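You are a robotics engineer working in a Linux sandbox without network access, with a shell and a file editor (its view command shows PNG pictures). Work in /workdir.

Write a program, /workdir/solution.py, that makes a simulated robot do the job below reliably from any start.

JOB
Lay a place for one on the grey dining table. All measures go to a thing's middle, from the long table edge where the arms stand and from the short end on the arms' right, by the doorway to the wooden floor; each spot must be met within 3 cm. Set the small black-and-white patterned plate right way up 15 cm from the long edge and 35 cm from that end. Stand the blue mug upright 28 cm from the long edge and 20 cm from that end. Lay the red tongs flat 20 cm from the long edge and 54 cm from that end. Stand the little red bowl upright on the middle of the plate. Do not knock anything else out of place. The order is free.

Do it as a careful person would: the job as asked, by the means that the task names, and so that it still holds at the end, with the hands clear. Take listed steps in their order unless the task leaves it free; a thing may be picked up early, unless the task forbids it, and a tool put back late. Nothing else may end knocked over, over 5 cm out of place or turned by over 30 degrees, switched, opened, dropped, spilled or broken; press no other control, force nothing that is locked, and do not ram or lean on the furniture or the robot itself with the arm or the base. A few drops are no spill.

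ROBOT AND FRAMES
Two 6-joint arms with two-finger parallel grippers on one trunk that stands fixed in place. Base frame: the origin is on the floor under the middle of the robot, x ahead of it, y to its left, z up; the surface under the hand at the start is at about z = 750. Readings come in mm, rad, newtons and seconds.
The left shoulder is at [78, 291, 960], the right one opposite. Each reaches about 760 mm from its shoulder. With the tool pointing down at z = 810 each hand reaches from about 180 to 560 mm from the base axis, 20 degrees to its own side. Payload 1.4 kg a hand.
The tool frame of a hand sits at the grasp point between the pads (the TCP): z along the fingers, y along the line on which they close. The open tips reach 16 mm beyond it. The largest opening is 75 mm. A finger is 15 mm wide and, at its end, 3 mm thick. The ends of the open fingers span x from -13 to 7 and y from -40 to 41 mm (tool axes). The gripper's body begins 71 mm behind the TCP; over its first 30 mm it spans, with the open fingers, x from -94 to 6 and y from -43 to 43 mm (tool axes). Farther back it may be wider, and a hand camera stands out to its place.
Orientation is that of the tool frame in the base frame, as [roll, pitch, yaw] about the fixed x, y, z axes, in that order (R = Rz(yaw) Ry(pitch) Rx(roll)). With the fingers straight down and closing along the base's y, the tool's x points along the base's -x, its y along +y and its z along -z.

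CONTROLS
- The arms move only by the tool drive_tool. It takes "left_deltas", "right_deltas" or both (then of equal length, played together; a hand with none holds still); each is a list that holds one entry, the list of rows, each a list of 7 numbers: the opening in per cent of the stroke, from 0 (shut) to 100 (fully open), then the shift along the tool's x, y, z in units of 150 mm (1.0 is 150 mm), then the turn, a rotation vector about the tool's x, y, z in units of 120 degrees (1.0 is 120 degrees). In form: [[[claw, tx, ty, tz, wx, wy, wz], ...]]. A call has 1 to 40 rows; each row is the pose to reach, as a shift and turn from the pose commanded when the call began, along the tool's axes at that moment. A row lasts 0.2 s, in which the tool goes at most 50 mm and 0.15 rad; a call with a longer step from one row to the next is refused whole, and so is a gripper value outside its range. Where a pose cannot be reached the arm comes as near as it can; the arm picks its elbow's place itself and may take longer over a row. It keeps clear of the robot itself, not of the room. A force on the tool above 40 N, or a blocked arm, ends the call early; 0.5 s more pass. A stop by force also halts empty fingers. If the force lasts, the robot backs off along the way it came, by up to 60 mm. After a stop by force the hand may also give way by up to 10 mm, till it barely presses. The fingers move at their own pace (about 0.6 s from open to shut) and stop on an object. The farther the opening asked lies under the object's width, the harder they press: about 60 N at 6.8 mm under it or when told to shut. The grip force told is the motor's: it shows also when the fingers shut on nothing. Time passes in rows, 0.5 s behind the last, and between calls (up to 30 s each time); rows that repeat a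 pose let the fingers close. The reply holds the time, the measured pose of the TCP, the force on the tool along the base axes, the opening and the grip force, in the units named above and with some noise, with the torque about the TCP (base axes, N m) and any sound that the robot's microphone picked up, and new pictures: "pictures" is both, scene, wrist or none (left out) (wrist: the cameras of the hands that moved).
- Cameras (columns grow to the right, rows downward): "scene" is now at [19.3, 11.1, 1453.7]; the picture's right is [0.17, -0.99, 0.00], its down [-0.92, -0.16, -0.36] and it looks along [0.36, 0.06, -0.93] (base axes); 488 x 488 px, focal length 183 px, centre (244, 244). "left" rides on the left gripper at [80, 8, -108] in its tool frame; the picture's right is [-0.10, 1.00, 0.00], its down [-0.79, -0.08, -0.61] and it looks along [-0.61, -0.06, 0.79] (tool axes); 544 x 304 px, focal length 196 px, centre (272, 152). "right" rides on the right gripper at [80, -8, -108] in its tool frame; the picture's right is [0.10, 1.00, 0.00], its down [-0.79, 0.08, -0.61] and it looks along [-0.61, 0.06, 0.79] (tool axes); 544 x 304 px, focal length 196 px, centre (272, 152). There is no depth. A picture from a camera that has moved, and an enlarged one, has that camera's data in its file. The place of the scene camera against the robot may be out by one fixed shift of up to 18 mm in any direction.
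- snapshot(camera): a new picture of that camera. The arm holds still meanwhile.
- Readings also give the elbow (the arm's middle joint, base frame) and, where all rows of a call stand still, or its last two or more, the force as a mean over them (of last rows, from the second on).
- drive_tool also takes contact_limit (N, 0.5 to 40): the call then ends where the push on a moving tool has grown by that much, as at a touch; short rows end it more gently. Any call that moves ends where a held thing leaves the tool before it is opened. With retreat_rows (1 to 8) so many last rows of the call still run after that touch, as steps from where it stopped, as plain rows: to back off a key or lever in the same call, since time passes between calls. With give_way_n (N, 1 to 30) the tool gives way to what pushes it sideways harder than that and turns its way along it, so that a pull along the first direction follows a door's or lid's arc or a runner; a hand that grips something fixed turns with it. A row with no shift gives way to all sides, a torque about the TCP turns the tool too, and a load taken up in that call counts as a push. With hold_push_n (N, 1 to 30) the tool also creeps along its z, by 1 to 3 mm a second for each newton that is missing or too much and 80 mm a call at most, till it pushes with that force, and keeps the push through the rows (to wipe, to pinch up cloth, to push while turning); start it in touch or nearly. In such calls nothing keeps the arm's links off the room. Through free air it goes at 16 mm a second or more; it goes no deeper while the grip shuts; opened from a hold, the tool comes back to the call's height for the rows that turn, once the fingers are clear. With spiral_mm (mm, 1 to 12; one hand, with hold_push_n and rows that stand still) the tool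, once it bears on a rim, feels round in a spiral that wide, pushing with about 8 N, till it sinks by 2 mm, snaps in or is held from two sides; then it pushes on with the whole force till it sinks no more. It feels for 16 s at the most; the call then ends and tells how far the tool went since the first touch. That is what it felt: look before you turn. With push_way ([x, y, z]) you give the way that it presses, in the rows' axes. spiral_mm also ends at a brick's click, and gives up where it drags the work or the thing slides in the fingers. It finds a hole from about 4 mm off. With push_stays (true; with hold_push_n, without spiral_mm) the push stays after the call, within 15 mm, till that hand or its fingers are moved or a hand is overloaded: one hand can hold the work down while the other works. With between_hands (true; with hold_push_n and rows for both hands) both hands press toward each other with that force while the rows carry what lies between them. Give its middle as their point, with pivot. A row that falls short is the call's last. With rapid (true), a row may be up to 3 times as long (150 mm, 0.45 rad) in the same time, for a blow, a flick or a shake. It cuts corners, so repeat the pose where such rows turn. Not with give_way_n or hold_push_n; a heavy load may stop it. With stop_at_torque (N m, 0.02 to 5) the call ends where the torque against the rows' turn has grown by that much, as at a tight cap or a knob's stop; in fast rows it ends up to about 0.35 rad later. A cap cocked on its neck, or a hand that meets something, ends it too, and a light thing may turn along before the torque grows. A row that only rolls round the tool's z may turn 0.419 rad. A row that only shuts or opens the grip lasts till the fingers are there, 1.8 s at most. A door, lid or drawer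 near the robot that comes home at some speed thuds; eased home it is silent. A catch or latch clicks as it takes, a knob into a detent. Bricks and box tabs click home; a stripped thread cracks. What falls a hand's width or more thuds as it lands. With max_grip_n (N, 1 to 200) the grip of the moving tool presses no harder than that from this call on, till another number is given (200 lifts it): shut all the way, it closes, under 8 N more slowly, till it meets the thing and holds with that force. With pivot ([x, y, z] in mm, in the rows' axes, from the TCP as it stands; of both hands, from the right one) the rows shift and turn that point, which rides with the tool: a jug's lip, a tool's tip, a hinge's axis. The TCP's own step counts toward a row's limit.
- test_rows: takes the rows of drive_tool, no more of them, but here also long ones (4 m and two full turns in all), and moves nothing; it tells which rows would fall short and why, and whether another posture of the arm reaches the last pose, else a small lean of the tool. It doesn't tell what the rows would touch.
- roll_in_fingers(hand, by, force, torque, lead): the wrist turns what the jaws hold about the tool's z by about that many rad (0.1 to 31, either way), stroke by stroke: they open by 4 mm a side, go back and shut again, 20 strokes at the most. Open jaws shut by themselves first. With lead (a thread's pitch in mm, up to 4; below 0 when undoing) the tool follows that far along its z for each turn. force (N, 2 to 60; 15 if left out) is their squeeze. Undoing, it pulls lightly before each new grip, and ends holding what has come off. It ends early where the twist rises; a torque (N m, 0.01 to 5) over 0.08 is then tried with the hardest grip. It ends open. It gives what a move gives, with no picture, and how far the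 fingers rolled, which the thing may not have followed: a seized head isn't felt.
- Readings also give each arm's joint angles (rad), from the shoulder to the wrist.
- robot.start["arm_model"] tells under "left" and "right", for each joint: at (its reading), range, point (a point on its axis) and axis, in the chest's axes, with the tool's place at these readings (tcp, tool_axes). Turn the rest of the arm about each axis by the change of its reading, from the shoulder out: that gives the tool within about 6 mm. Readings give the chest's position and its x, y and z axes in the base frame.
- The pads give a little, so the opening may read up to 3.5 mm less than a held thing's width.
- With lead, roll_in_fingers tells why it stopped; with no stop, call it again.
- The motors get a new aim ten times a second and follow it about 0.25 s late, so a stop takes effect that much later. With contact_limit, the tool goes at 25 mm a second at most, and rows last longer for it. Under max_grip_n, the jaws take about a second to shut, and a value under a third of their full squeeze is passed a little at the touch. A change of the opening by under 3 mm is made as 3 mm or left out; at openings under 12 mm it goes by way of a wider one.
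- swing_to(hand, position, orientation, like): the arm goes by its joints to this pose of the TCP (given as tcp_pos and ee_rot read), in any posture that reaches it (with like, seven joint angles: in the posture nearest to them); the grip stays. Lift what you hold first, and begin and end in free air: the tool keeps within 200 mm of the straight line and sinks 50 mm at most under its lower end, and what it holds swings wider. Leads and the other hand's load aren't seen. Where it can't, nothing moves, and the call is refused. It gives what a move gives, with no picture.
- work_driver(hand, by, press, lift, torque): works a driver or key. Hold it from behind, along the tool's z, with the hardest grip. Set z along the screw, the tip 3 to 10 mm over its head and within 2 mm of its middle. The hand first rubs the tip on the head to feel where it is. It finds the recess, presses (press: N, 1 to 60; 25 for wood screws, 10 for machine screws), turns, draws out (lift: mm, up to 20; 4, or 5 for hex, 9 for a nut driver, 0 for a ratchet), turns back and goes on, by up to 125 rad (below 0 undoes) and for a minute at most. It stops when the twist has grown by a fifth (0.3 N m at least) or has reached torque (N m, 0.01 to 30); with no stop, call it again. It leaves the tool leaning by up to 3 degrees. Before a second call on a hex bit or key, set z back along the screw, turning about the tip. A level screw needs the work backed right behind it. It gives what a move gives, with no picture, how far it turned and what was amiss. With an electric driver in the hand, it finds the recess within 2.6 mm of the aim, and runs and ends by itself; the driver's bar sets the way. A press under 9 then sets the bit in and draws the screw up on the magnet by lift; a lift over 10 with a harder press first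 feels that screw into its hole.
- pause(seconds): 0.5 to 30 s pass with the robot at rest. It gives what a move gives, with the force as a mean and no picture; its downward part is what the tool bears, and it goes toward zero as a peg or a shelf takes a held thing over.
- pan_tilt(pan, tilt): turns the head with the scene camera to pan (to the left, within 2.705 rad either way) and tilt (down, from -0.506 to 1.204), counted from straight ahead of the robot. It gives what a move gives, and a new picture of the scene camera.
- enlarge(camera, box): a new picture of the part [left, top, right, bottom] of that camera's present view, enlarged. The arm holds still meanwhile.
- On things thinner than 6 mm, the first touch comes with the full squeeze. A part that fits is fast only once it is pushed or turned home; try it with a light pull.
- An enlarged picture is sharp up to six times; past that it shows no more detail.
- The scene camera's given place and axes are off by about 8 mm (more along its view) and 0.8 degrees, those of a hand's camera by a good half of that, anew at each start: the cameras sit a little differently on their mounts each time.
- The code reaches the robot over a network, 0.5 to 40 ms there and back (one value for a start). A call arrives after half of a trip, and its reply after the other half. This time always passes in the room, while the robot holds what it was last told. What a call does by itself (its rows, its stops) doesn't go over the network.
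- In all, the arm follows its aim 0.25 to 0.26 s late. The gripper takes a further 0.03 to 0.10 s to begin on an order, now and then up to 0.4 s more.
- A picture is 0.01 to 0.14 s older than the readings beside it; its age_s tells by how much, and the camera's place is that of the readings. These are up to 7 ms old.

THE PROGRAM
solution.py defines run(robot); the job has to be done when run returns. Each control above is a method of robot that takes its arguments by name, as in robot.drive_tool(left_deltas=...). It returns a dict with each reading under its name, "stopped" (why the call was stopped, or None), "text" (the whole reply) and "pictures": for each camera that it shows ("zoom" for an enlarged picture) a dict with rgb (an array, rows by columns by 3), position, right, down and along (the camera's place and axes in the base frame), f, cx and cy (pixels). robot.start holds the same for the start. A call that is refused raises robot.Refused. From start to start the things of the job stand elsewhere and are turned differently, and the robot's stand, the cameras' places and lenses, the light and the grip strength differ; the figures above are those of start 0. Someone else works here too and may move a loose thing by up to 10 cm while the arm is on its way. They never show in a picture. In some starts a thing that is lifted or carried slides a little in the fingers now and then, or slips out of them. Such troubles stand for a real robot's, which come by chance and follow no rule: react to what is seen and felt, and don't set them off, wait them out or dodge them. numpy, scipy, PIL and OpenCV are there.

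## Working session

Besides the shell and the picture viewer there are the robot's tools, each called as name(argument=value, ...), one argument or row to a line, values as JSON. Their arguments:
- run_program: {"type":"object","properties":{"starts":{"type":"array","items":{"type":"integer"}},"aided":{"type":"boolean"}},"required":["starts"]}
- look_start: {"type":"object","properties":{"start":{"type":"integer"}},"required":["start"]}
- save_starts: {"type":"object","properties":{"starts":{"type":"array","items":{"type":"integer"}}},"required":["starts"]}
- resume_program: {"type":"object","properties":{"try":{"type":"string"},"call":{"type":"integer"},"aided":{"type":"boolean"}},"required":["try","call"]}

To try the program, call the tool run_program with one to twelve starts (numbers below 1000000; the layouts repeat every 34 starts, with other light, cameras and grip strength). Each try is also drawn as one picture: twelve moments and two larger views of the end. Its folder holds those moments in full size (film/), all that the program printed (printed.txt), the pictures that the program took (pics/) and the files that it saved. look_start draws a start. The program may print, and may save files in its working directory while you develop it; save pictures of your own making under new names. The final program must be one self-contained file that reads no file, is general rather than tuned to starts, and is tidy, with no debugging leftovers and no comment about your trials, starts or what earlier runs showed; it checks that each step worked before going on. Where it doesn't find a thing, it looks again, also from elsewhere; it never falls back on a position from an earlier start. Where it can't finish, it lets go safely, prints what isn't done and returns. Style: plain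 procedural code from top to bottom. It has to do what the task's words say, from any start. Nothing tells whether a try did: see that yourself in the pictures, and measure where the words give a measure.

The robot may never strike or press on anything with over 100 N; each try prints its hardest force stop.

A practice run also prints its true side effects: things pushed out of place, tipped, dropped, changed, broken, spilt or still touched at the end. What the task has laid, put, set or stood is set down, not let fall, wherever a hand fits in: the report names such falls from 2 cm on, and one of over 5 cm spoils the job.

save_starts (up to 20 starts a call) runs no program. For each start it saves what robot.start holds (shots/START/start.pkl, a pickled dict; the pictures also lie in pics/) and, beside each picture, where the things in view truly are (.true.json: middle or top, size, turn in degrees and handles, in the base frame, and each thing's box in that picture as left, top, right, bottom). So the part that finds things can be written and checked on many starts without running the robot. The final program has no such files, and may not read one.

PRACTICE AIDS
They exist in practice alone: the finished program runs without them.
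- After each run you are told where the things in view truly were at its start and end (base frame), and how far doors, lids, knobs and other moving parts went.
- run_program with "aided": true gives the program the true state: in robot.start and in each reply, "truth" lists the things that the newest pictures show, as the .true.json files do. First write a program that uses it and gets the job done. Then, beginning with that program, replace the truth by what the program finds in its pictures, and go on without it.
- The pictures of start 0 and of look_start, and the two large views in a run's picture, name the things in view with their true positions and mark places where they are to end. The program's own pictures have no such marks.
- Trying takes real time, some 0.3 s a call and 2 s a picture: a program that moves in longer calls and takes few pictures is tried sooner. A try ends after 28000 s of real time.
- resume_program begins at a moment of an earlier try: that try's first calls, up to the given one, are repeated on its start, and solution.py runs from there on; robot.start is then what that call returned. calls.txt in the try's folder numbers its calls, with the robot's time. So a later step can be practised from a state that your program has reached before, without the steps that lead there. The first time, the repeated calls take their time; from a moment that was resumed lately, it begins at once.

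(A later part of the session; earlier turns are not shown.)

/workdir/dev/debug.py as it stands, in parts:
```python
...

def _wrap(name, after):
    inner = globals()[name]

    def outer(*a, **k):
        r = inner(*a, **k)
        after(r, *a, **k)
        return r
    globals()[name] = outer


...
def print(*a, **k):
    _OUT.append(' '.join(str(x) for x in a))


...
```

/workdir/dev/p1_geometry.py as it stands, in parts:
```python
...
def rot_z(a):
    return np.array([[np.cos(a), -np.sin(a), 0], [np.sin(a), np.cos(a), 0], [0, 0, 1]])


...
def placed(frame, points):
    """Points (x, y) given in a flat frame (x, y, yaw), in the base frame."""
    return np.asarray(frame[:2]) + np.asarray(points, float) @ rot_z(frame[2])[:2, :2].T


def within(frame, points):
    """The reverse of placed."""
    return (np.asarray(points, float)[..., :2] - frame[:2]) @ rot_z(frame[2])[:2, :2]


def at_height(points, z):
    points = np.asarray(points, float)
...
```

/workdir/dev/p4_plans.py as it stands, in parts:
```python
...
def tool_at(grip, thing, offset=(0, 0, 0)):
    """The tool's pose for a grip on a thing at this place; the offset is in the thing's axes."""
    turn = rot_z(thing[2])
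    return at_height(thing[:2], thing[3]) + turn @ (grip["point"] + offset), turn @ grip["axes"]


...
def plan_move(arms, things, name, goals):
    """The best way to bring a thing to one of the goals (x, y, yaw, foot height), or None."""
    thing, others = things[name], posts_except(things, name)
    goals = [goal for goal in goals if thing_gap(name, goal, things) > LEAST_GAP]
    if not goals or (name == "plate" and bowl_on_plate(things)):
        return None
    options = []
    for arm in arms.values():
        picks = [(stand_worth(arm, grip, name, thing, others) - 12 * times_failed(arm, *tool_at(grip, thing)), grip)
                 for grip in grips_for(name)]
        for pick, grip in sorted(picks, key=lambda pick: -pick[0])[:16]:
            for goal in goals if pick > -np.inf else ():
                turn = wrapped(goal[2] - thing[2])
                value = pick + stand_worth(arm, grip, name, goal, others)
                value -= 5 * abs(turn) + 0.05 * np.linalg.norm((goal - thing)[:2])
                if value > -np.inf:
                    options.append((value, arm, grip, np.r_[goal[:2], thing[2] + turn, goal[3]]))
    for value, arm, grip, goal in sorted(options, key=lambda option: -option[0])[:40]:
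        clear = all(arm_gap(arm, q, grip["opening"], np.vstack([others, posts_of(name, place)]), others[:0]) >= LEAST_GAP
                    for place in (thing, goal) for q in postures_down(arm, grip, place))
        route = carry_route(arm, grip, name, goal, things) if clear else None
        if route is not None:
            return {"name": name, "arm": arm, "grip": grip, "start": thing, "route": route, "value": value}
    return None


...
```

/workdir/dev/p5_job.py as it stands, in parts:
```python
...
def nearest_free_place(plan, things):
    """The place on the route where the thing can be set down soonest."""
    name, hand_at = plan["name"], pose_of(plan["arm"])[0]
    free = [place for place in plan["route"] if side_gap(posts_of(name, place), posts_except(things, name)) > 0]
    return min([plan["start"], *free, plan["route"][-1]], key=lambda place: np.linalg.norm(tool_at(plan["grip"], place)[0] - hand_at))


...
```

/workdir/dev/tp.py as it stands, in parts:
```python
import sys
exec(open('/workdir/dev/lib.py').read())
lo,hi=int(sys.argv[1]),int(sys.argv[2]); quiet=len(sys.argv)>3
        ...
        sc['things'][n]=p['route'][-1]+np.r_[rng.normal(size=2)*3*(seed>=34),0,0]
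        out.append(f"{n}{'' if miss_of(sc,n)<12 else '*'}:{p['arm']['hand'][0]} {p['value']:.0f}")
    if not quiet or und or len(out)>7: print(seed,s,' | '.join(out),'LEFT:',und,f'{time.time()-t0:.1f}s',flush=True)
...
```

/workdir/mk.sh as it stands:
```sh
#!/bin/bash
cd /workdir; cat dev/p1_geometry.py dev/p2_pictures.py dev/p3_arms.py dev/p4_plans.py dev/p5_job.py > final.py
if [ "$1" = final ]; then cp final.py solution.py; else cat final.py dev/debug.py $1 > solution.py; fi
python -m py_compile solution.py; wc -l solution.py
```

```bash
cd /workdir; ./mk.sh final; python -m pyflakes solution.py 2>&1 | head; python - <<'E'
import ast,re
s=open('/workdir/solution.py').read(); t=ast.parse(s)
names=[n.name for n in t.body if isinstance(n,ast.FunctionDef)]
for n in t.body:
    if isinstance(n,ast.Assign):
        for x in n.targets: names+=[y.id for y in ast.walk(x) if isinstance(y,ast.Name)]
print('used once only:',[n for n in names if len(re.findall(r'\b'+n+r'\b',s))<2])
for f in [n for n in ast.walk(t) if isinstance(n,ast.FunctionDef)]:
    st={y.id for y in ast.walk(f) if isinstance(y,ast.Name) and isinstance(y.ctx,ast.Store)}|{a.arg for a in f.args.args}
    ld={y.id for y in ast.walk(f) if isinstance(y,ast.Name) and isinstance(y.ctx,ast.Load)}
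    if st-ld-{'_'}: print('unused in',f.name,st-ld-{'_'})
print('longest line',max(map(len,s.splitlines())),'over 130:',sum(len(l)>130 for l in s.splitlines()))
print(re.findall(r'.*(?:open\(|pickle|truth|STAT|NOTE|debug|trial).*',s))
E
grep -n '"value"\|\["command"\]' solution.py | head -3; grep -n "print(" solution.py; sed -n 1,56p solution.py
```

```text
1172 solution.py
python3.13: No module named pyflakes
used once only: ['within', 'run']
longest line 134 over 130: 1
[]
473:        point, axes = forward(hand, arm["command"])
519:        arm["sag"] = np.clip(arm["command"] - arm["q"] - lead(arm, arm["q"], way), -0.04, 0.04)
526:    for a, b in zip([arm["command"], *commands], commands):
1145:        print("Not done: the table's edges were not found, so nothing was moved.")
1162:        print(f"{name}: {trouble or 'set down'}")
1170:        print("Not done:", "; ".join(undone))
1172:        print("Done. Millimetres off:", ", ".join(f"{name} {miss:.0f}" for name, miss in misses.items()))
"""Lay a place for one: plate, red bowl on the plate, blue mug and red tongs.

The head camera measures the table and the things on it. The hand cameras correct
the arms' readings and check each grip. One thing is moved at a time, and the table
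is looked at anew after every move. Lengths are in mm, angles in rad.
"""
from itertools import combinations

import cv2
import numpy as np
from scipy.spatial.transform import Rotation

# The job: distances from the long edge and from the right-hand end.
SPOTS = {"plate": (150, 350), "mug": (280, 200), "tongs": (200, 540)}
ORDER = ("plate", "tongs", "mug", "bowl")
GOOD_ENOUGH = 12  # a thing farther than this from its spot is moved
STILL_GOOD = 16  # the same, once it has been in place or was set there twice
MOST_MOVES = 20
LEAST_GAP = 7  # kept between the arm or its load and everything else
LEEWAY = 16  # how far from a guess a thing is sought

# The table and the things.
TOP = 750.0
TABLE_DEPTH, TABLE_LENGTH, TABLE_THICKNESS = 935, 1360, 25
PLATE_FLOOR = 4
FOOT_RADIUS = 42  # of the bowl and of the plate
RIMS = {"plate": (79.8, 16, "any"), "mug": (38.2, 95, "blue"), "bowl": (42.7, 46, "red")}  # radius, height, colour
MIDDLES = {"plate": (0, 0), "bowl": (0, 0), "mug": (9, 0), "tongs": (-3, 7)}  # in the thing's own axes
CARRY_HEIGHTS = {"plate": 25, "mug": 18, "tongs": 20, "bowl": 32}
HELD_GAPS = {"plate": (1.5, 10), "mug": (2.5, 16), "tongs": (8, 25), "bowl": (2.5, 16)}  # what the fingers read on it
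WEIGHTS = {"plate": 2.0, "mug": 2.5, "tongs": 1.0, "bowl": 1.6}  # N

# What the head camera's enlarged pictures are to cover.
WHOLE_TABLE = np.array([(100, -900, TOP), (100, 1500, TOP), (1500, -900, TOP)])
NEAR_LEFT_CORNER = np.array([(100, 500, TOP), (300, 1000, TOP), (100, 1000, TOP)])
WORK_AREA = np.array([(150, -480, TOP), (150, 600, TOP), (800, -480, TOP)])

# The robot.
HANDS = ("left", "right")
SHOULDERS = {"left": np.array([60.0, 300, 960]), "right": np.array([60.0, -300, 960])}
JOINTS_LOW = np.array([-2.5, -1.48, 0.45, -1.48, -1.48, -2.0])
JOINTS_HIGH = np.array([2.5, 2.0, 3.0, 1.48, 1.48, 2.0])
JOINT_FRICTION = np.radians([0.2, 0.6, 0.45, 0.35, 0.4, 0.3])
JOINT_STIFFNESS = np.array([80, 80, 80, 10, 10, 10]) * 1000  # N mm per rad
RAISED = np.array([0, 0, 1.6, 1.45, 0, 0])
PARKED = {"left": RAISED + [0.7, 0, 0, 0, 0, 0], "right": RAISED - [0.4, 0, 0, 0, 0, 0]}
HEAD_POSES = ((0.2, 1.05), (0.1, 0.95), (0.35, 1.15))  # pan, tilt
SHELF_LOW, SHELF_HIGH = np.array([-80, -420, 828]), np.array([158, 420, 895])  # the board that bears the arms
STROKE = 75.0
FINGER = np.array([(5, 0, 16), (5, 3, 16), (-11.5, 3, 16), (-11.5, 0, 16), (5, 6, -2), (-29, 2, -4), (5, 14, -25),
                   (5, 0, -25), (-46.5, 2, -25), (-62, 0, -45), (5, 22, -48), (5, 0, -60), (-62, 0, -60)])  # y from its pad
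HAND_BALLS = np.array([(x, y, -86, 18) for x in (-78, -44, -10) for y in (-25, 25)]
                      + [(-44, 0, -125, 33), (-44, 0, -166, 33), (15, 0, -115, 14), (48, 0, -115, 14), (80, 0, -112, 26)])
UP = np.array([0.0, 0, 1])
```

```bash
cd /workdir; python - <<'E'
def sub(p,a,b):
    s=open(p).read(); assert s.count(a)==1,(p,a,s.count(a)); open(p,'w').write(s.replace(a,b))
W='''def within(frame, points):
    """The reverse of placed."""
    return (np.asarray(points, float)[..., :2] - frame[:2]) @ rot_z(frame[2])[:2, :2]


'''
sub('dev/p1_geometry.py',W,'')
open('dev/lib.py','a').write('\n'+W)
sub('dev/debug.py','def _wrap(name, after):',W+'def _wrap(name, after):')
sub('dev/p4_plans.py',', "route": route, "value": value}',', "route": route}')
sub('dev/p4_plans.py','for value, arm, grip, goal in sorted(options','for _, arm, grip, goal in sorted(options')
sub('dev/tp.py'," {p['value']:.0f}","")
sub('dev/p5_job.py','''    return min([plan["start"], *free, plan["route"][-1]], key=lambda place: np.linalg.norm(tool_at(plan["grip"], place)[0] - hand_at))
''','''    places = [plan["start"], *free, plan["route"][-1]]
    return min(places, key=lambda place: np.linalg.norm(tool_at(plan["grip"], place)[0] - hand_at))
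''')
E
./mk.sh final; awk 'length>130' solution.py; grep -n "^# ---" solution.py; grep -c within solution.py; python dev/tp.py 0 3; md5sum solution.py; sed -n '/^# -* doing a move/,$p' solution.py | tail -62
```

```text
1168 solution.py
57:# ---------------------------------------------------------------- geometry
159:# ---------------------------------------------------------------- pictures
290:# ---------------------------------------------------------------- the table and the things
446:# ---------------------------------------------------------------- moving an arm
589:# ---------------------------------------------------------------- the hand cameras
655:# ---------------------------------------------------------------- surveying the table
741:# ---------------------------------------------------------------- planning a move
1039:# ---------------------------------------------------------------- doing a move
0
0 0 plate:l | tongs:l | mug:r | bowl:l LEFT: [] 1.5s
1 1 tongs*:l | plate:l | tongs:l | mug:r | bowl:r LEFT: [] 2.6s
2 2 tongs*:l | plate:l | tongs:l | mug:r | bowl:r LEFT: [] 2.3s
bf62982c0d2e501ecd4ea80c5f7c2b7a  solution.py
    arm, grip = plan["arm"], plan["grip"]
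    arm["weight"] = 0.0
    set_fingers(robot, arm, grip["opening"])
    point, axes = pose_of(arm)
    turn = axes @ grip["axes"].T
    heading = rot_z(np.arctan2(turn[1, 0] - turn[0, 1], turn[0, 0] + turn[1, 1]))
    reach(robot, arm, [(point + heading @ offset, axes) for offset in grip["way"]], 12, free=False)
    high = joints_for(arm, point + heading @ grip["way"][-1] + 70 * UP, axes)
    if high is not None:
        follow(robot, arm, [high], 25)
    park(robot, arm)


def move_thing(robot, scene, plan):
    """Carry out a planned move; whatever happens, it ends with the hand empty and parked. Returns what went wrong."""
    arm, name = plan["arm"], plan["name"]
    trouble = approach(robot, scene, plan) or lift(robot, plan) or carry(robot, plan, plan["route"], 18)
    if holds(arm):
        place = nearest_free_place(plan, scene["things"]) if trouble else plan["route"][-1]
        if trouble:
            carry(robot, plan, [place], 10)
        lower(robot, plan, place)
        scene["things"][name] = place
    let_go(robot, plan)
    if trouble:
        arm["failed"].append(tool_at(plan["grip"], plan["start"]))
    return trouble


def run(robot):
    arms = {hand: new_arm(robot.start, hand) for hand in HANDS}
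    park(robot, arms["right"])
    scene = survey_table(robot, arms)
    if scene is None:
        print("Not done: the table's edges were not found, so nothing was moved.")
        return
    survey_things(robot, arms, scene)
    for arm in arms.values():
        correct_arm(arm, hand_picture(arm, robot.start), scene, 20)

    times_set = dict.fromkeys(ORDER, 0)
    allowed = dict.fromkeys(ORDER, GOOD_ENOUGH)
    for _ in range(MOST_MOVES):
        for name in ORDER:
            if miss_of(scene, name) <= GOOD_ENOUGH or times_set[name] >= 2:
                allowed[name] = STILL_GOOD
        plan = next_plan(arms, scene, [name for name in ORDER if miss_of(scene, name) > allowed[name]])
        if plan is None:
            break
        name = plan["name"]
        trouble = move_thing(robot, scene, plan)
        print(f"{name}: {trouble or 'set down'}")
        times_set[name] += not trouble and miss_of(scene, name) <= GOOD_ENOUGH
        survey_things(robot, arms, scene)

    misses = {name: miss_of(scene, name) for name in ORDER}
    undone = [f"{name} " + (f"is {miss:.0f} mm from its spot" if miss < np.inf else "or its spot was not found")
              for name, miss in misses.items() if miss > STILL_GOOD]
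    if undone:
        print("Not done:", "; ".join(undone))
    else:
        print("Done. Millimetres off:", ", ".join(f"{name} {miss:.0f}" for name, miss in misses.items()))
```

run_program(
  starts=[34000,34001,34002,34003,34004,34005,34006,34007,34008,34009,34010,34011],
)

```text
start 34000: the program ran to its end; ended at 216 s after 149 calls; force stops 0; side effects: none; picture: runs/022_start34000/film.png
truly, at the start (base frame, mm): side plate middle [334.0, 150.0, 758.0], turned 3.0 degrees; dining table middle [638.0, 340.0, 375.0], turned 0.0 degrees; mug middle [331.0, -264.0, 797.0], turned 0.0 degrees; tongs middle [358.0, 473.0, 765.0], turned 0.0 degrees; ramekin middle [611.0, -49.0, 773.0], turned -73.0 degrees
truly, at the end (base frame, mm): side plate middle [323.0, 3.0, 758.0], turned -9.0 degrees; dining table middle [638.0, 340.0, 375.0], turned 0.0 degrees; mug middle [459.0, -146.0, 797.0], turned -3.0 degrees; tongs middle [374.0, 205.0, 765.0], turned 16.0 degrees; ramekin middle [322.0, 5.0, 778.0], turned -69.0 degrees
plate: set down
tongs: it is no longer there
tongs: set down
tongs: set down
mug: set down
bowl: set down
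Done. Millimetres off: plate 3, tongs 2, mug 3, bowl 2

start 34001: the program ran to its end; ended at 214 s after 147 calls; force stops 0; side effects: none; picture: runs/022_start34001/film.png
truly, at the start (base frame, mm): side plate middle [430.0, 50.0, 758.0], turned 0.0 degrees; dining table middle [638.0, 240.0, 375.0], turned 0.0 degrees; mug middle [399.0, -339.0, 797.0], turned 0.0 degrees; tongs middle [351.0, 290.0, 765.0], turned 0.0 degrees; ramekin middle [608.0, -124.0, 773.0], turned -79.0 degrees; rag ball middle [386.0, 779.0, 808.0]; rag ball middle [497.0, 773.0, 803.0]
truly, at the end (base frame, mm): side plate middle [321.0, -93.0, 758.0], turned 1.0 degrees; dining table middle [638.0, 240.0, 375.0], turned 0.0 degrees; mug middle [452.0, -243.0, 797.0], turned -6.0 degrees; tongs middle [370.0, 109.0, 765.0], turned 16.0 degrees; ramekin middle [321.0, -94.0, 778.0], turned -52.0 degrees; rag ball middle [386.0, 779.0, 808.0]
tongs: set down
plate: set down
tongs: set down
mug: it is no longer there
mug: set down
bowl: set down
Done. Millimetres off: plate 3, tongs 1, mug 6, bowl 1

start 34002: the program ran to its end; ended at 219 s after 148 calls; force stops 0; side effects: none; picture: runs/022_start34002/film.png
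truly, at the start (base frame, mm): side plate middle [430.0, 50.0, 758.0], turned 0.0 degrees; dining table middle [638.0, 240.0, 375.0], turned 0.0 degrees; mug middle [242.0, -275.0, 797.0], turned 0.0 degrees; tongs middle [394.0, 252.0, 765.0], turned 0.0 degrees; ramekin middle [635.0, -166.0, 773.0], turned 74.0 degrees; rag ball middle [386.0, 779.0, 808.0]; rag ball middle [497.0, 773.0, 803.0]
truly, at the end (base frame, mm): side plate middle [321.0, -95.0, 758.0], turned -3.0 degrees; dining table middle [638.0, 240.0, 375.0], turned 0.0 degrees; mug middle [454.0, -241.0, 797.0], turned 9.0 degrees; tongs middle [378.0, 106.0, 765.0], turned -17.0 degrees; ramekin middle [320.0, -99.0, 778.0], turned 113.0 degrees; rag ball middle [386.0, 779.0, 808.0]
tongs: set down
plate: it is no longer there
plate: set down
tongs: set down
mug: set down
bowl: set down
Done. Millimetres off: plate 7, tongs 4, mug 5, bowl 5

start 34003: the program ran to its end; ended at 189 s after 128 calls; force stops 0; side effects: none; picture: runs/022_start34003/film.png
truly, at the start (base frame, mm): side plate middle [442.0, 174.0, 758.0], turned 86.0 degrees; dining table middle [638.0, 340.0, 375.0], turned 0.0 degrees; mug middle [384.0, -227.0, 797.0], turned 0.0 degrees; tongs middle [465.0, 407.0, 765.0], turned 0.0 degrees; ramekin middle [573.0, -58.0, 773.0], turned 101.0 degrees
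truly, at the end (base frame, mm): side plate middle [317.0, 8.0, 758.0], turned 38.0 degrees; dining table middle [638.0, 340.0, 375.0], turned 0.0 degrees; mug middle [455.0, -142.0, 797.0], turned -3.0 degrees; tongs middle [372.0, 208.0, 765.0], turned -1.0 degrees; ramekin middle [318.0, 8.0, 778.0], turned 97.0 degrees
plate: set down
tongs: it is no longer there
tongs: set down
mug: set down
bowl: set down
Done. Millimetres off: plate 4, tongs 1, mug 4, bowl 2

start 34004: the program ran to its end; ended at 199 s after 131 calls; force stops 0; side effects: none; picture: runs/022_start34004/film.png
truly, at the start (base frame, mm): side plate middle [480.0, 150.0, 758.0], turned 0.0 degrees; dining table middle [688.0, 340.0, 375.0], turned 0.0 degrees; mug middle [461.0, -252.0, 797.0], turned 0.0 degrees; tongs middle [504.0, 310.0, 765.0], turned 0.0 degrees; ramekin middle [645.0, 92.0, 773.0], turned 98.0 degrees
truly, at the end (base frame, mm): side plate middle [368.0, 21.0, 758.0], turned 3.0 degrees; dining table middle [688.0, 340.0, 375.0], turned 0.0 degrees; mug middle [503.0, -145.0, 797.0], turned -4.0 degrees; tongs middle [421.0, 203.0, 765.0], turned -8.0 degrees; ramekin middle [370.0, 21.0, 778.0], turned 90.0 degrees
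plate: set down
tongs: set down
mug: set down
bowl: stopped in row 4 (left hand): the held thing left the tool; the commanded pose is now the measured one
bowl: set down
Done. Millimetres off: plate 10, tongs 6, mug 7, bowl 2

start 34005: the program ran to its end; ended at 221 s after 150 calls; force stops 0; side effects: none; picture: runs/022_start34005/film.png
truly, at the start (base frame, mm): side plate middle [399.0, 138.0, 758.0], turned -180.0 degrees; dining table middle [688.0, 340.0, 375.0], turned 0.0 degrees; mug middle [485.0, -284.0, 797.0], turned 0.0 degrees; tongs middle [515.0, 362.0, 765.0], turned 0.0 degrees; ramekin middle [579.0, -15.0, 773.0], turned -102.0 degrees
truly, at the end (base frame, mm): side plate middle [370.0, 10.0, 758.0], turned 179.0 degrees; dining table middle [688.0, 340.0, 375.0], turned 0.0 degrees; mug middle [504.0, -144.0, 797.0], turned -5.0 degrees; tongs middle [423.0, 201.0, 765.0], turned -3.0 degrees; ramekin middle [366.0, 8.0, 778.0], turned -102.0 degrees
plate: it is no longer there
plate: stopped in row 8 (right hand): the held thing left the tool; the commanded pose is now the measured one
plate: set down
tongs: set down
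mug: set down
bowl: set down
Done. Millimetres off: plate 3, tongs 2, mug 4, bowl 4

start 34006: the program ran to its end; ended at 209 s after 136 calls; force stops 0; side effects: none; picture: runs/022_start34006/film.png
truly, at the start (base frame, mm): side plate middle [385.0, 147.0, 758.0], turned -83.0 degrees; dining table middle [588.0, 290.0, 375.0], turned 0.0 degrees; mug middle [296.0, -206.0, 797.0], turned 0.0 degrees; tongs middle [399.0, 280.0, 765.0], turned 0.0 degrees; ramekin middle [560.0, -28.0, 773.0], turned -26.0 degrees
truly, at the end (base frame, mm): side plate middle [268.0, -41.0, 758.0], turned -120.0 degrees; dining table middle [588.0, 290.0, 375.0], turned 0.0 degrees; mug middle [407.0, -196.0, 797.0], turned -6.0 degrees; tongs middle [327.0, 163.0, 765.0], turned 16.0 degrees; ramekin middle [269.0, -40.0, 778.0], turned -8.0 degrees; rag ball middle [336.0, 829.0, 808.0]
tongs: set down
plate: set down
tongs: set down
mug: set down
bowl: set down
Done. Millimetres off: plate 2, tongs 8, mug 5, bowl 1

start 34007: the program ran to its end; ended at 176 s after 122 calls; force stops 0; side effects: none; picture: runs/022_start34007/film.png
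truly, at the start (base frame, mm): side plate middle [343.0, 91.0, 758.0], turned 85.0 degrees; dining table middle [638.0, 290.0, 375.0], turned 0.0 degrees; mug middle [415.0, -359.0, 797.0], turned 0.0 degrees; tongs middle [430.0, 363.0, 765.0], turned 0.0 degrees; ramekin middle [607.0, -86.0, 773.0], turned -177.0 degrees
truly, at the end (base frame, mm): side plate middle [313.0, -37.0, 758.0], turned 86.0 degrees; dining table middle [638.0, 290.0, 375.0], turned 0.0 degrees; mug middle [454.0, -189.0, 797.0], turned 17.0 degrees; tongs middle [378.0, 157.0, 765.0], turned -1.0 degrees; ramekin middle [322.0, -35.0, 778.0], turned -124.0 degrees
plate: it is no longer there
plate: set down
tongs: set down
mug: set down
bowl: set down
Done. Millimetres off: plate 8, tongs 4, mug 4, bowl 10

start 34008: the program ran to its end; ended at 230 s after 154 calls; force stops 0; side effects: none; picture: runs/022_start34008/film.png
truly, at the start (base frame, mm): side plate middle [430.0, 100.0, 758.0], turned 0.0 degrees; dining table middle [638.0, 290.0, 375.0], turned 0.0 degrees; mug middle [390.0, -304.0, 797.0], turned 0.0 degrees; tongs middle [334.0, 348.0, 765.0], turned 0.0 degrees; ramekin middle [581.0, -62.0, 773.0], turned -175.0 degrees
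truly, at the end (base frame, mm): side plate middle [319.0, -27.0, 758.0], turned 1.0 degrees; dining table middle [638.0, 290.0, 375.0], turned 0.0 degrees; mug middle [453.0, -191.0, 797.0], turned -5.0 degrees; tongs middle [371.0, 166.0, 765.0], turned 15.0 degrees; ramekin middle [315.0, -23.0, 778.0], turned -152.0 degrees
tongs: set down
plate: set down
tongs: set down
mug: set down
bowl: set down
bowl: set down
Done. Millimetres off: plate 10, tongs 4, mug 6, bowl 5

start 34009: the program ran to its end; ended at 188 s after 128 calls; force stops 0; side effects: none; picture: runs/022_start34009/film.png
truly, at the start (base frame, mm): side plate middle [435.0, 151.0, 758.0], turned 86.0 degrees; dining table middle [638.0, 290.0, 375.0], turned 0.0 degrees; mug middle [325.0, -215.0, 797.0], turned 0.0 degrees; tongs middle [425.0, 394.0, 765.0], turned 0.0 degrees; ramekin middle [596.0, -51.0, 773.0], turned 53.0 degrees
truly, at the end (base frame, mm): side plate middle [318.0, -36.0, 758.0], turned 61.0 degrees; dining table middle [638.0, 290.0, 375.0], turned 0.0 degrees; mug middle [455.0, -195.0, 797.0], turned -4.0 degrees; tongs middle [375.0, 160.0, 765.0], turned -17.0 degrees; ramekin middle [315.0, -40.0, 778.0], turned 88.0 degrees
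tongs: it is no longer there
plate: set down
tongs: set down
mug: set down
bowl: set down
Done. Millimetres off: plate 1, tongs 1, mug 7, bowl 5

start 34010: the program ran to its end; ended at 223 s after 147 calls; force stops 0; side effects: none; picture: runs/022_start34010/film.png
truly, at the start (base frame, mm): side plate middle [430.0, 50.0, 758.0], turned 0.0 degrees; dining table middle [638.0, 240.0, 375.0], turned 0.0 degrees; mug middle [364.0, -298.0, 797.0], turned 0.0 degrees; tongs middle [464.0, 184.0, 765.0], turned 0.0 degrees; ramekin middle [610.0, -5.0, 773.0], turned 177.0 degrees; rag ball middle [386.0, 779.0, 808.0]; rag ball middle [497.0, 773.0, 803.0]; scrap dish middle [490.0, 790.0, 775.0], turned 0.0 degrees; rag ball middle [603.0, 804.0, 818.0]
truly, at the end (base frame, mm): side plate middle [322.0, -92.0, 758.0], turned 0.0 degrees; dining table middle [638.0, 240.0, 375.0], turned 0.0 degrees; mug middle [456.0, -241.0, 797.0], turned 0.0 degrees; tongs middle [377.0, 111.0, 765.0], turned -16.0 degrees; ramekin middle [326.0, -91.0, 778.0], turned -179.0 degrees; rag ball middle [386.0, 779.0, 808.0]
tongs: it is no longer there
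tongs: set down
plate: set down
tongs: set down
mug: set down
bowl: set down
Done. Millimetres off: plate 4, tongs 3, mug 4, bowl 5

start 34011: the program ran to its end; ended at 236 s after 155 calls; force stops 0; side effects: none; picture: runs/022_start34011/film.png
truly, at the start (base frame, mm): side plate middle [426.0, 193.0, 758.0], turned 178.0 degrees; dining table middle [738.0, 390.0, 375.0], turned 0.0 degrees; mug middle [326.0, -173.0, 797.0], turned 0.0 degrees; tongs middle [405.0, 336.0, 765.0], turned 0.0 degrees; ramekin middle [696.0, 4.0, 773.0], turned 110.0 degrees
truly, at the end (base frame, mm): side plate middle [424.0, 58.0, 758.0], turned 178.0 degrees; dining table middle [738.0, 390.0, 375.0], turned 0.0 degrees; mug middle [557.0, -95.0, 797.0], turned -7.0 degrees; tongs middle [478.0, 256.0, 765.0], turned -3.0 degrees; ramekin middle [419.0, 58.0, 778.0], turned 106.0 degrees; left sliding door middle [28.0, -687.0, 1085.0], slid to 0.0 (shut 775.0, open 0.0)
truly, parts that move: left sliding door slides from 775 (shut) to 0 (open) mm: 0 at the start, 0 to 0 on the way, 0 at the end
tongs: set down
plate: set down
tongs: set down
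mug: set down
bowl: set down
bowl: set down
Done. Millimetres off: plate 4, tongs 3, mug 5, bowl 4
```

run_program(
  starts=[34012,34013,34014,34015,34016,34017,34018,34019,34020,34021,34022],
)

```text
start 34012: the program ran to its end; ended at 187 s after 126 calls; force stops 0; side effects: none; picture: runs/023_start34012/film.png
truly, at the start (base frame, mm): side plate middle [277.0, 99.0, 758.0], turned 2.0 degrees; dining table middle [588.0, 290.0, 375.0], turned 0.0 degrees; mug middle [390.0, -317.0, 797.0], turned 0.0 degrees; tongs middle [321.0, 264.0, 765.0], turned 0.0 degrees; ramekin middle [568.0, 3.0, 773.0], turned -140.0 degrees
truly, at the end (base frame, mm): side plate middle [271.0, -35.0, 758.0], turned -9.0 degrees; dining table middle [588.0, 290.0, 375.0], turned 0.0 degrees; mug middle [405.0, -192.0, 797.0], turned -3.0 degrees; tongs middle [327.0, 161.0, 765.0], turned 0.0 degrees; ramekin middle [271.0, -34.0, 778.0], turned -172.0 degrees; rag ball middle [336.0, 829.0, 808.0]
plate: it is no longer there
plate: set down
tongs: set down
mug: set down
bowl: set down
Done. Millimetres off: plate 4, tongs 4, mug 4, bowl 1

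start 34013: the program ran to its end; ended at 260 s after 175 calls; force stops 0; side effects: none; picture: runs/023_start34013/film.png
truly, at the start (base frame, mm): side plate middle [246.0, 143.0, 758.0], turned 94.0 degrees; dining table middle [588.0, 290.0, 375.0], turned 0.0 degrees; mug middle [260.0, -291.0, 797.0], turned 0.0 degrees; tongs middle [326.0, 316.0, 765.0], turned 0.0 degrees; ramekin middle [548.0, 55.0, 773.0], turned -142.0 degrees
truly, at the end (base frame, mm): side plate middle [268.0, -37.0, 758.0], turned 93.0 degrees; dining table middle [588.0, 290.0, 375.0], turned 0.0 degrees; mug middle [404.0, -199.0, 797.0], turned -21.0 degrees; tongs middle [322.0, 160.0, 765.0], turned 12.0 degrees; ramekin middle [269.0, -31.0, 778.0], turned 171.0 degrees; rag ball middle [336.0, 829.0, 808.0]
tongs: set down
plate: set down
tongs: stopped in row 18 (left hand): the held thing left the tool; the commanded pose is now the measured one
tongs: set down
mug: set down
mug: set down
bowl: set down
Done. Millimetres off: plate 1, tongs 1, mug 8, bowl 6

start 34014: the program ran to its end; ended at 160 s after 109 calls; force stops 0; side effects: none; picture: runs/023_start34014/film.png
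truly, at the start (base frame, mm): side plate middle [430.0, 100.0, 758.0], turned 0.0 degrees; dining table middle [638.0, 290.0, 375.0], turned 0.0 degrees; mug middle [340.0, -321.0, 797.0], turned 0.0 degrees; tongs middle [455.0, 367.0, 765.0], turned 0.0 degrees; ramekin middle [594.0, -75.0, 773.0], turned 99.0 degrees
truly, at the end (base frame, mm): side plate middle [321.0, -42.0, 758.0], turned -35.0 degrees; dining table middle [638.0, 290.0, 375.0], turned 0.0 degrees; mug middle [451.0, -191.0, 797.0], turned -7.0 degrees; tongs middle [374.0, 157.0, 765.0], turned 2.0 degrees; ramekin middle [324.0, -44.0, 778.0], turned 143.0 degrees
plate: set down
tongs: set down
mug: set down
bowl: set down
Done. Millimetres off: plate 3, tongs 2, mug 6, bowl 4

start 34015: the program ran to its end; ended at 230 s after 154 calls; force stops 0; side effects: none; picture: runs/023_start34015/film.png
truly, at the start (base frame, mm): side plate middle [403.0, 146.0, 758.0], turned -90.0 degrees; dining table middle [638.0, 340.0, 375.0], turned 0.0 degrees; mug middle [354.0, -195.0, 797.0], turned 0.0 degrees; tongs middle [434.0, 377.0, 765.0], turned 0.0 degrees; ramekin middle [620.0, 58.0, 773.0], turned 50.0 degrees
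truly, at the end (base frame, mm): side plate middle [319.0, 5.0, 758.0], turned -91.0 degrees; dining table middle [638.0, 340.0, 375.0], turned 0.0 degrees; mug middle [455.0, -145.0, 797.0], turned -5.0 degrees; tongs middle [369.0, 211.0, 765.0], turned 16.0 degrees; ramekin middle [318.0, 11.0, 778.0], turned 44.0 degrees
tongs: set down
plate: set down
tongs: set down
mug: set down
bowl: stopped in row 10 (left hand): the held thing left the tool; the commanded pose is now the measured one
bowl: set down
Done. Millimetres off: plate 5, tongs 5, mug 6, bowl 6

start 34016: the program ran to its end; ended at 211 s after 143 calls; force stops 0; side effects: none; picture: runs/023_start34016/film.png
truly, at the start (base frame, mm): side plate middle [417.0, 116.0, 758.0], turned 98.0 degrees; dining table middle [638.0, 290.0, 375.0], turned 0.0 degrees; mug middle [354.0, -203.0, 797.0], turned 0.0 degrees; tongs middle [444.0, 281.0, 765.0], turned 0.0 degrees; ramekin middle [586.0, -31.0, 773.0], turned -55.0 degrees
truly, at the end (base frame, mm): side plate middle [326.0, -46.0, 758.0], turned 98.0 degrees; dining table middle [638.0, 290.0, 375.0], turned 0.0 degrees; mug middle [456.0, -188.0, 797.0], turned 0.0 degrees; tongs middle [369.0, 158.0, 765.0], turned 16.0 degrees; ramekin middle [327.0, -49.0, 778.0], turned -45.0 degrees
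tongs: it is no longer there
tongs: set down
plate: set down
tongs: set down
mug: set down
bowl: set down
Done. Millimetres off: plate 9, tongs 2, mug 2, bowl 4

start 34017: the program ran to its end; ended at 189 s after 128 calls; force stops 0; side effects: none; picture: runs/023_start34017/film.png
truly, at the start (base frame, mm): side plate middle [430.0, 100.0, 758.0], turned 0.0 degrees; dining table middle [638.0, 290.0, 375.0], turned 0.0 degrees; mug middle [374.0, -237.0, 797.0], turned 0.0 degrees; tongs middle [466.0, 363.0, 765.0], turned 0.0 degrees; ramekin middle [612.0, 8.0, 773.0], turned -161.0 degrees
truly, at the end (base frame, mm): side plate middle [322.0, -42.0, 758.0], turned -41.0 degrees; dining table middle [638.0, 290.0, 375.0], turned 0.0 degrees; mug middle [455.0, -192.0, 797.0], turned -2.0 degrees; tongs middle [370.0, 159.0, 765.0], turned -14.0 degrees; ramekin middle [324.0, -42.0, 778.0], turned -156.0 degrees; rag ball middle [386.0, 829.0, 808.0]
plate: set down
tongs: it is no longer there
tongs: set down
mug: set down
bowl: set down
Done. Millimetres off: plate 4, tongs 6, mug 3, bowl 3

start 34018: the program ran to its end; ended at 177 s after 110 calls; force stops 0; side effects: none; picture: runs/023_start34018/film.png
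truly, at the start (base frame, mm): side plate middle [456.0, 79.0, 758.0], turned 95.0 degrees; dining table middle [738.0, 290.0, 375.0], turned 0.0 degrees; mug middle [323.0, -237.0, 797.0], turned 0.0 degrees; tongs middle [524.0, 254.0, 765.0], turned 0.0 degrees; ramekin middle [672.0, -2.0, 773.0], turned 92.0 degrees
truly, at the end (base frame, mm): side plate middle [419.0, -39.0, 758.0], turned 5.0 degrees; dining table middle [738.0, 290.0, 375.0], turned 0.0 degrees; mug middle [557.0, -191.0, 797.0], turned -3.0 degrees; tongs middle [471.0, 161.0, 765.0], turned 0.0 degrees; ramekin middle [417.0, -41.0, 778.0], turned 98.0 degrees
plate: set down
tongs: set down
mug: set down
bowl: set down
Done. Millimetres off: plate 2, tongs 4, mug 2, bowl 3

start 34019: the program ran to its end; ended at 170 s after 112 calls; force stops 0; side effects: none; picture: runs/023_start34019/film.png
truly, at the start (base frame, mm): side plate middle [315.0, 152.0, 758.0], turned 7.0 degrees; dining table middle [638.0, 340.0, 375.0], turned 0.0 degrees; mug middle [285.0, -174.0, 797.0], turned 0.0 degrees; tongs middle [429.0, 451.0, 765.0], turned 0.0 degrees; ramekin middle [626.0, 40.0, 773.0], turned -112.0 degrees
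truly, at the end (base frame, mm): side plate middle [322.0, 10.0, 758.0], turned 1.0 degrees; dining table middle [638.0, 340.0, 375.0], turned 0.0 degrees; mug middle [456.0, -139.0, 797.0], turned -5.0 degrees; tongs middle [371.0, 212.0, 765.0], turned 2.0 degrees; ramekin middle [324.0, 15.0, 778.0], turned -114.0 degrees
plate: set down
tongs: set down
mug: set down
bowl: set down
Done. Millimetres off: plate 3, tongs 4, mug 2, bowl 6

start 34020: the program ran to its end; ended at 205 s after 136 calls; force stops 0; side effects: none; picture: runs/023_start34020/film.png
truly, at the start (base frame, mm): side plate middle [396.0, 95.0, 758.0], turned -171.0 degrees; dining table middle [638.0, 290.0, 375.0], turned 0.0 degrees; mug middle [412.0, -264.0, 797.0], turned 0.0 degrees; tongs middle [474.0, 236.0, 765.0], turned 0.0 degrees; ramekin middle [570.0, -50.0, 773.0], turned -163.0 degrees
truly, at the end (base frame, mm): side plate middle [320.0, -44.0, 758.0], turned -172.0 degrees; dining table middle [638.0, 290.0, 375.0], turned 0.0 degrees; mug middle [456.0, -195.0, 797.0], turned -1.0 degrees; tongs middle [373.0, 157.0, 765.0], turned 2.0 degrees; ramekin middle [323.0, -41.0, 778.0], turned -165.0 degrees
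tongs: set down
plate: set down
tongs: set down
mug: set down
bowl: set down
Done. Millimetres off: plate 3, tongs 1, mug 5, bowl 5

start 34021: the program ran to its end; ended at 210 s after 142 calls; force stops 0; side effects: none; picture: runs/023_start34021/film.png
truly, at the start (base frame, mm): side plate middle [376.0, 130.0, 758.0], turned 89.0 degrees; dining table middle [588.0, 290.0, 375.0], turned 0.0 degrees; mug middle [252.0, -212.0, 797.0], turned 0.0 degrees; tongs middle [456.0, 345.0, 765.0], turned 0.0 degrees; ramekin middle [610.0, -60.0, 773.0], turned -116.0 degrees
truly, at the end (base frame, mm): side plate middle [269.0, -39.0, 758.0], turned 76.0 degrees; dining table middle [588.0, 290.0, 375.0], turned 0.0 degrees; mug middle [400.0, -189.0, 797.0], turned -7.0 degrees; tongs middle [325.0, 161.0, 765.0], turned 15.0 degrees; ramekin middle [272.0, -38.0, 778.0], turned -57.0 degrees; rag ball middle [336.0, 829.0, 808.0]
tongs: it is no longer there
tongs: set down
plate: set down
tongs: set down
mug: set down
bowl: set down
Done. Millimetres off: plate 1, tongs 4, mug 6, bowl 4

start 34022: the program ran to its end; ended at 197 s after 128 calls; force stops 0; side effects: none; picture: runs/023_start34022/film.png
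truly, at the start (base frame, mm): side plate middle [481.0, 220.0, 758.0], turned -97.0 degrees; dining table middle [688.0, 340.0, 375.0], turned 0.0 degrees; mug middle [329.0, -286.0, 797.0], turned 0.0 degrees; tongs middle [428.0, 443.0, 765.0], turned 0.0 degrees; ramekin middle [645.0, -107.0, 773.0], turned 127.0 degrees
truly, at the end (base frame, mm): side plate middle [372.0, 16.0, 758.0], turned -77.0 degrees; dining table middle [688.0, 340.0, 375.0], turned 0.0 degrees; mug middle [507.0, -147.0, 797.0], turned -7.0 degrees; tongs middle [425.0, 203.0, 765.0], turned 0.0 degrees; ramekin middle [372.0, 17.0, 778.0], turned 129.0 degrees
plate: set down
tongs: set down
mug: set down
bowl: the hand is held up
bowl: set down
Done. Millimetres off: plate 8, tongs 2, mug 6, bowl 2
```

run_program(
  starts=[34023,34024,34025,34026,34027,34028,34029,34030,34031,34032,34033],
)

```text
start 34023: the program ran to its end; ended at 166 s after 110 calls; force stops 0; side effects: none; picture: runs/024_start34023/film.png
truly, at the start (base frame, mm): side plate middle [480.0, 100.0, 758.0], turned 0.0 degrees; dining table middle [688.0, 290.0, 375.0], turned 0.0 degrees; mug middle [312.0, -298.0, 797.0], turned 0.0 degrees; tongs middle [422.0, 348.0, 765.0], turned 0.0 degrees; ramekin middle [651.0, -36.0, 773.0], turned -30.0 degrees
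truly, at the end (base frame, mm): side plate middle [370.0, -45.0, 758.0], turned -37.0 degrees; dining table middle [688.0, 290.0, 375.0], turned 0.0 degrees; mug middle [506.0, -193.0, 797.0], turned -3.0 degrees; tongs middle [423.0, 153.0, 765.0], turned -4.0 degrees; ramekin middle [374.0, -35.0, 778.0], turned -31.0 degrees
plate: set down
tongs: set down
mug: set down
bowl: set down
Done. Millimetres off: plate 5, tongs 4, mug 4, bowl 11

start 34024: the program ran to its end; ended at 155 s after 105 calls; force stops 0; side effects: none; picture: runs/024_start34024/film.png
truly, at the start (base frame, mm): side plate middle [400.0, 74.0, 758.0], turned -179.0 degrees; dining table middle [688.0, 290.0, 375.0], turned 0.0 degrees; mug middle [446.0, -240.0, 797.0], turned 0.0 degrees; tongs middle [564.0, 292.0, 765.0], turned 0.0 degrees; ramekin middle [666.0, -18.0, 773.0], turned 17.0 degrees
truly, at the end (base frame, mm): side plate middle [372.0, -42.0, 758.0], turned 163.0 degrees; dining table middle [688.0, 290.0, 375.0], turned 0.0 degrees; mug middle [505.0, -193.0, 797.0], turned -1.0 degrees; tongs middle [419.0, 157.0, 765.0], turned -1.0 degrees; ramekin middle [373.0, -38.0, 778.0], turned 16.0 degrees
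plate: set down
tongs: set down
mug: set down
bowl: set down
Done. Millimetres off: plate 4, tongs 4, mug 4, bowl 5

start 34025: the program ran to its end; ended at 155 s after 105 calls; force stops 0; side effects: none; picture: runs/024_start34025/film.png
truly, at the start (base frame, mm): side plate middle [430.0, 50.0, 758.0], turned 0.0 degrees; dining table middle [638.0, 240.0, 375.0], turned 0.0 degrees; mug middle [347.0, -398.0, 797.0], turned 0.0 degrees; tongs middle [365.0, 339.0, 765.0], turned 0.0 degrees; ramekin middle [622.0, -137.0, 773.0], turned -71.0 degrees; rag ball middle [386.0, 779.0, 808.0]; rag ball middle [497.0, 773.0, 803.0]
truly, at the end (base frame, mm): side plate middle [321.0, -94.0, 758.0], turned -30.0 degrees; dining table middle [638.0, 240.0, 375.0], turned 0.0 degrees; mug middle [457.0, -242.0, 797.0], turned -1.0 degrees; tongs middle [377.0, 106.0, 765.0], turned 0.0 degrees; ramekin middle [321.0, -99.0, 778.0], turned -21.0 degrees; rag ball middle [386.0, 779.0, 808.0]
plate: set down
tongs: set down
mug: set down
bowl: set down
Done. Millimetres off: plate 3, tongs 3, mug 2, bowl 4

start 34026: the program ran to its end; ended at 194 s after 132 calls; force stops 0; side effects: none; picture: runs/024_start34026/film.png
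truly, at the start (base frame, mm): side plate middle [469.0, 111.0, 758.0], turned 95.0 degrees; dining table middle [688.0, 290.0, 375.0], turned 0.0 degrees; mug middle [476.0, -287.0, 797.0], turned 0.0 degrees; tongs middle [523.0, 359.0, 765.0], turned 0.0 degrees; ramekin middle [645.0, -70.0, 773.0], turned 169.0 degrees
truly, at the end (base frame, mm): side plate middle [371.0, -25.0, 758.0], turned 94.0 degrees; dining table middle [688.0, 290.0, 375.0], turned 0.0 degrees; mug middle [499.0, -190.0, 797.0], turned -22.0 degrees; tongs middle [421.0, 167.0, 765.0], turned -1.0 degrees; ramekin middle [373.0, -27.0, 778.0], turned 166.0 degrees
plate: set down
tongs: set down
mug: set down
mug: set down
bowl: set down
Done. Millimetres off: plate 8, tongs 2, mug 10, bowl 3

start 34027: the program ran to its end; ended at 199 s after 130 calls; force stops 0; side effects: none; picture: runs/024_start34027/film.png
truly, at the start (base frame, mm): side plate middle [429.0, 134.0, 758.0], turned 172.0 degrees; dining table middle [638.0, 290.0, 375.0], turned 0.0 degrees; mug middle [252.0, -257.0, 797.0], turned 0.0 degrees; tongs middle [444.0, 291.0, 765.0], turned 0.0 degrees; ramekin middle [594.0, 42.0, 773.0], turned -166.0 degrees; rag ball middle [386.0, 829.0, 808.0]; rag ball middle [497.0, 823.0, 803.0]; scrap dish middle [490.0, 840.0, 775.0], turned 0.0 degrees; rag ball middle [603.0, 854.0, 818.0]
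truly, at the end (base frame, mm): side plate middle [325.0, -49.0, 758.0], turned 161.0 degrees; dining table middle [638.0, 290.0, 375.0], turned 0.0 degrees; mug middle [454.0, -189.0, 797.0], turned 7.0 degrees; tongs middle [371.0, 158.0, 765.0], turned 16.0 degrees; ramekin middle [325.0, -47.0, 778.0], turned -162.0 degrees
tongs: set down
plate: set down
tongs: set down
mug: set down
bowl: set down
Done. Millimetres off: plate 10, tongs 1, mug 3, bowl 2

start 34028: the program ran to its end; ended at 157 s after 106 calls; force stops 0; side effects: none; picture: runs/024_start34028/film.png
truly, at the start (base frame, mm): side plate middle [435.0, 78.0, 758.0], turned 1.0 degrees; dining table middle [638.0, 240.0, 375.0], turned 0.0 degrees; mug middle [420.0, -402.0, 797.0], turned 0.0 degrees; tongs middle [454.0, 350.0, 765.0], turned 0.0 degrees; ramekin middle [601.0, -175.0, 773.0], turned -78.0 degrees
truly, at the end (base frame, mm): side plate middle [317.0, -97.0, 758.0], turned -35.0 degrees; dining table middle [638.0, 240.0, 375.0], turned 0.0 degrees; mug middle [448.0, -237.0, 797.0], turned 3.0 degrees; tongs middle [377.0, 106.0, 765.0], turned 1.0 degrees; ramekin middle [317.0, -101.0, 778.0], turned -83.0 degrees; rag ball middle [386.0, 779.0, 808.0]
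plate: set down
tongs: set down
mug: set down
bowl: set down
Done. Millimetres off: plate 7, tongs 4, mug 9, bowl 5

start 34029: the program ran to its end; ended at 205 s after 134 calls; force stops 0; side effects: none; picture: runs/024_start34029/film.png
truly, at the start (base frame, mm): side plate middle [344.0, 95.0, 758.0], turned -96.0 degrees; dining table middle [588.0, 290.0, 375.0], turned 0.0 degrees; mug middle [243.0, -214.0, 797.0], turned 0.0 degrees; tongs middle [375.0, 266.0, 765.0], turned 0.0 degrees; ramekin middle [537.0, -102.0, 773.0], turned 90.0 degrees
truly, at the end (base frame, mm): side plate middle [270.0, -41.0, 758.0], turned -97.0 degrees; dining table middle [588.0, 290.0, 375.0], turned 0.0 degrees; mug middle [407.0, -194.0, 797.0], turned -14.0 degrees; tongs middle [324.0, 160.0, 765.0], turned 15.0 degrees; ramekin middle [271.0, -35.0, 778.0], turned 42.0 degrees; rag ball middle [336.0, 829.0, 808.0]
tongs: set down
plate: set down
tongs: set down
mug: set down
bowl: set down
Done. Millimetres off: plate 0, tongs 4, mug 1, bowl 7

start 34030: the program ran to its end; ended at 182 s after 122 calls; force stops 0; side effects: none; picture: runs/024_start34030/film.png
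truly, at the start (base frame, mm): side plate middle [405.0, 142.0, 758.0], turned -173.0 degrees; dining table middle [688.0, 340.0, 375.0], turned 0.0 degrees; mug middle [391.0, -275.0, 797.0], turned 0.0 degrees; tongs middle [505.0, 366.0, 765.0], turned 0.0 degrees; ramekin middle [625.0, 102.0, 773.0], turned 175.0 degrees
truly, at the end (base frame, mm): side plate middle [369.0, 12.0, 758.0], turned -174.0 degrees; dining table middle [688.0, 340.0, 375.0], turned 0.0 degrees; mug middle [505.0, -145.0, 797.0], turned -5.0 degrees; tongs middle [425.0, 206.0, 765.0], turned -14.0 degrees; ramekin middle [359.0, 17.0, 778.0], turned -177.0 degrees
plate: set down
tongs: it is no longer there
tongs: set down
mug: set down
bowl: set down
Done. Millimetres off: plate 5, tongs 3, mug 5, bowl 10

start 34031: the program ran to its end; ended at 203 s after 132 calls; force stops 0; side effects: none; picture: runs/024_start34031/film.png
truly, at the start (base frame, mm): side plate middle [459.0, 151.0, 758.0], turned -83.0 degrees; dining table middle [688.0, 340.0, 375.0], turned 0.0 degrees; mug middle [505.0, -274.0, 797.0], turned 0.0 degrees; tongs middle [541.0, 406.0, 765.0], turned 0.0 degrees; ramekin middle [624.0, -9.0, 773.0], turned -134.0 degrees
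truly, at the end (base frame, mm): side plate middle [369.0, 16.0, 758.0], turned -84.0 degrees; dining table middle [688.0, 340.0, 375.0], turned 0.0 degrees; mug middle [501.0, -145.0, 797.0], turned -21.0 degrees; tongs middle [425.0, 208.0, 765.0], turned 3.0 degrees; ramekin middle [379.0, 12.0, 778.0], turned -133.0 degrees
plate: set down
tongs: set down
mug: set down
mug: set down
bowl: set down
Done. Millimetres off: plate 5, tongs 3, mug 6, bowl 11

start 34032: the program ran to its end; ended at 208 s after 146 calls; force stops 0; side effects: none; picture: runs/024_start34032/film.png
truly, at the start (base frame, mm): side plate middle [434.0, 83.0, 758.0], turned 91.0 degrees; dining table middle [638.0, 240.0, 375.0], turned 0.0 degrees; mug middle [354.0, -300.0, 797.0], turned 0.0 degrees; tongs middle [408.0, 222.0, 765.0], turned 0.0 degrees; ramekin middle [497.0, -100.0, 773.0], turned 92.0 degrees; rag ball middle [386.0, 779.0, 808.0]; rag ball middle [497.0, 773.0, 803.0]
truly, at the end (base frame, mm): side plate middle [317.0, -91.0, 758.0], turned 91.0 degrees; dining table middle [638.0, 240.0, 375.0], turned 0.0 degrees; mug middle [452.0, -237.0, 797.0], turned 0.0 degrees; tongs middle [374.0, 106.0, 765.0], turned 12.0 degrees; ramekin middle [315.0, -97.0, 778.0], turned 105.0 degrees; rag ball middle [386.0, 779.0, 808.0]
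tongs: set down
plate: set down
tongs: it is no longer there
tongs: set down
mug: set down
bowl: set down
Done. Millimetres off: plate 3, tongs 3, mug 7, bowl 6

start 34033: the program ran to its end; ended at 174 s after 122 calls; force stops 0; side effects: none; picture: runs/024_start34033/film.png
truly, at the start (base frame, mm): side plate middle [411.0, 107.0, 758.0], turned 92.0 degrees; dining table middle [638.0, 290.0, 375.0], turned 0.0 degrees; mug middle [412.0, -331.0, 797.0], turned 0.0 degrees; tongs middle [416.0, 380.0, 765.0], turned 0.0 degrees; ramekin middle [592.0, -155.0, 773.0], turned 178.0 degrees
truly, at the end (base frame, mm): side plate middle [318.0, -34.0, 758.0], turned 102.0 degrees; dining table middle [638.0, 290.0, 375.0], turned 0.0 degrees; mug middle [454.0, -195.0, 797.0], turned -7.0 degrees; tongs middle [375.0, 157.0, 765.0], turned 1.0 degrees; ramekin middle [318.0, -38.0, 778.0], turned 175.0 degrees
plate: set down
tongs: it is no longer there
tongs: set down
mug: set down
bowl: set down
Done. Millimetres off: plate 8, tongs 1, mug 6, bowl 5
```

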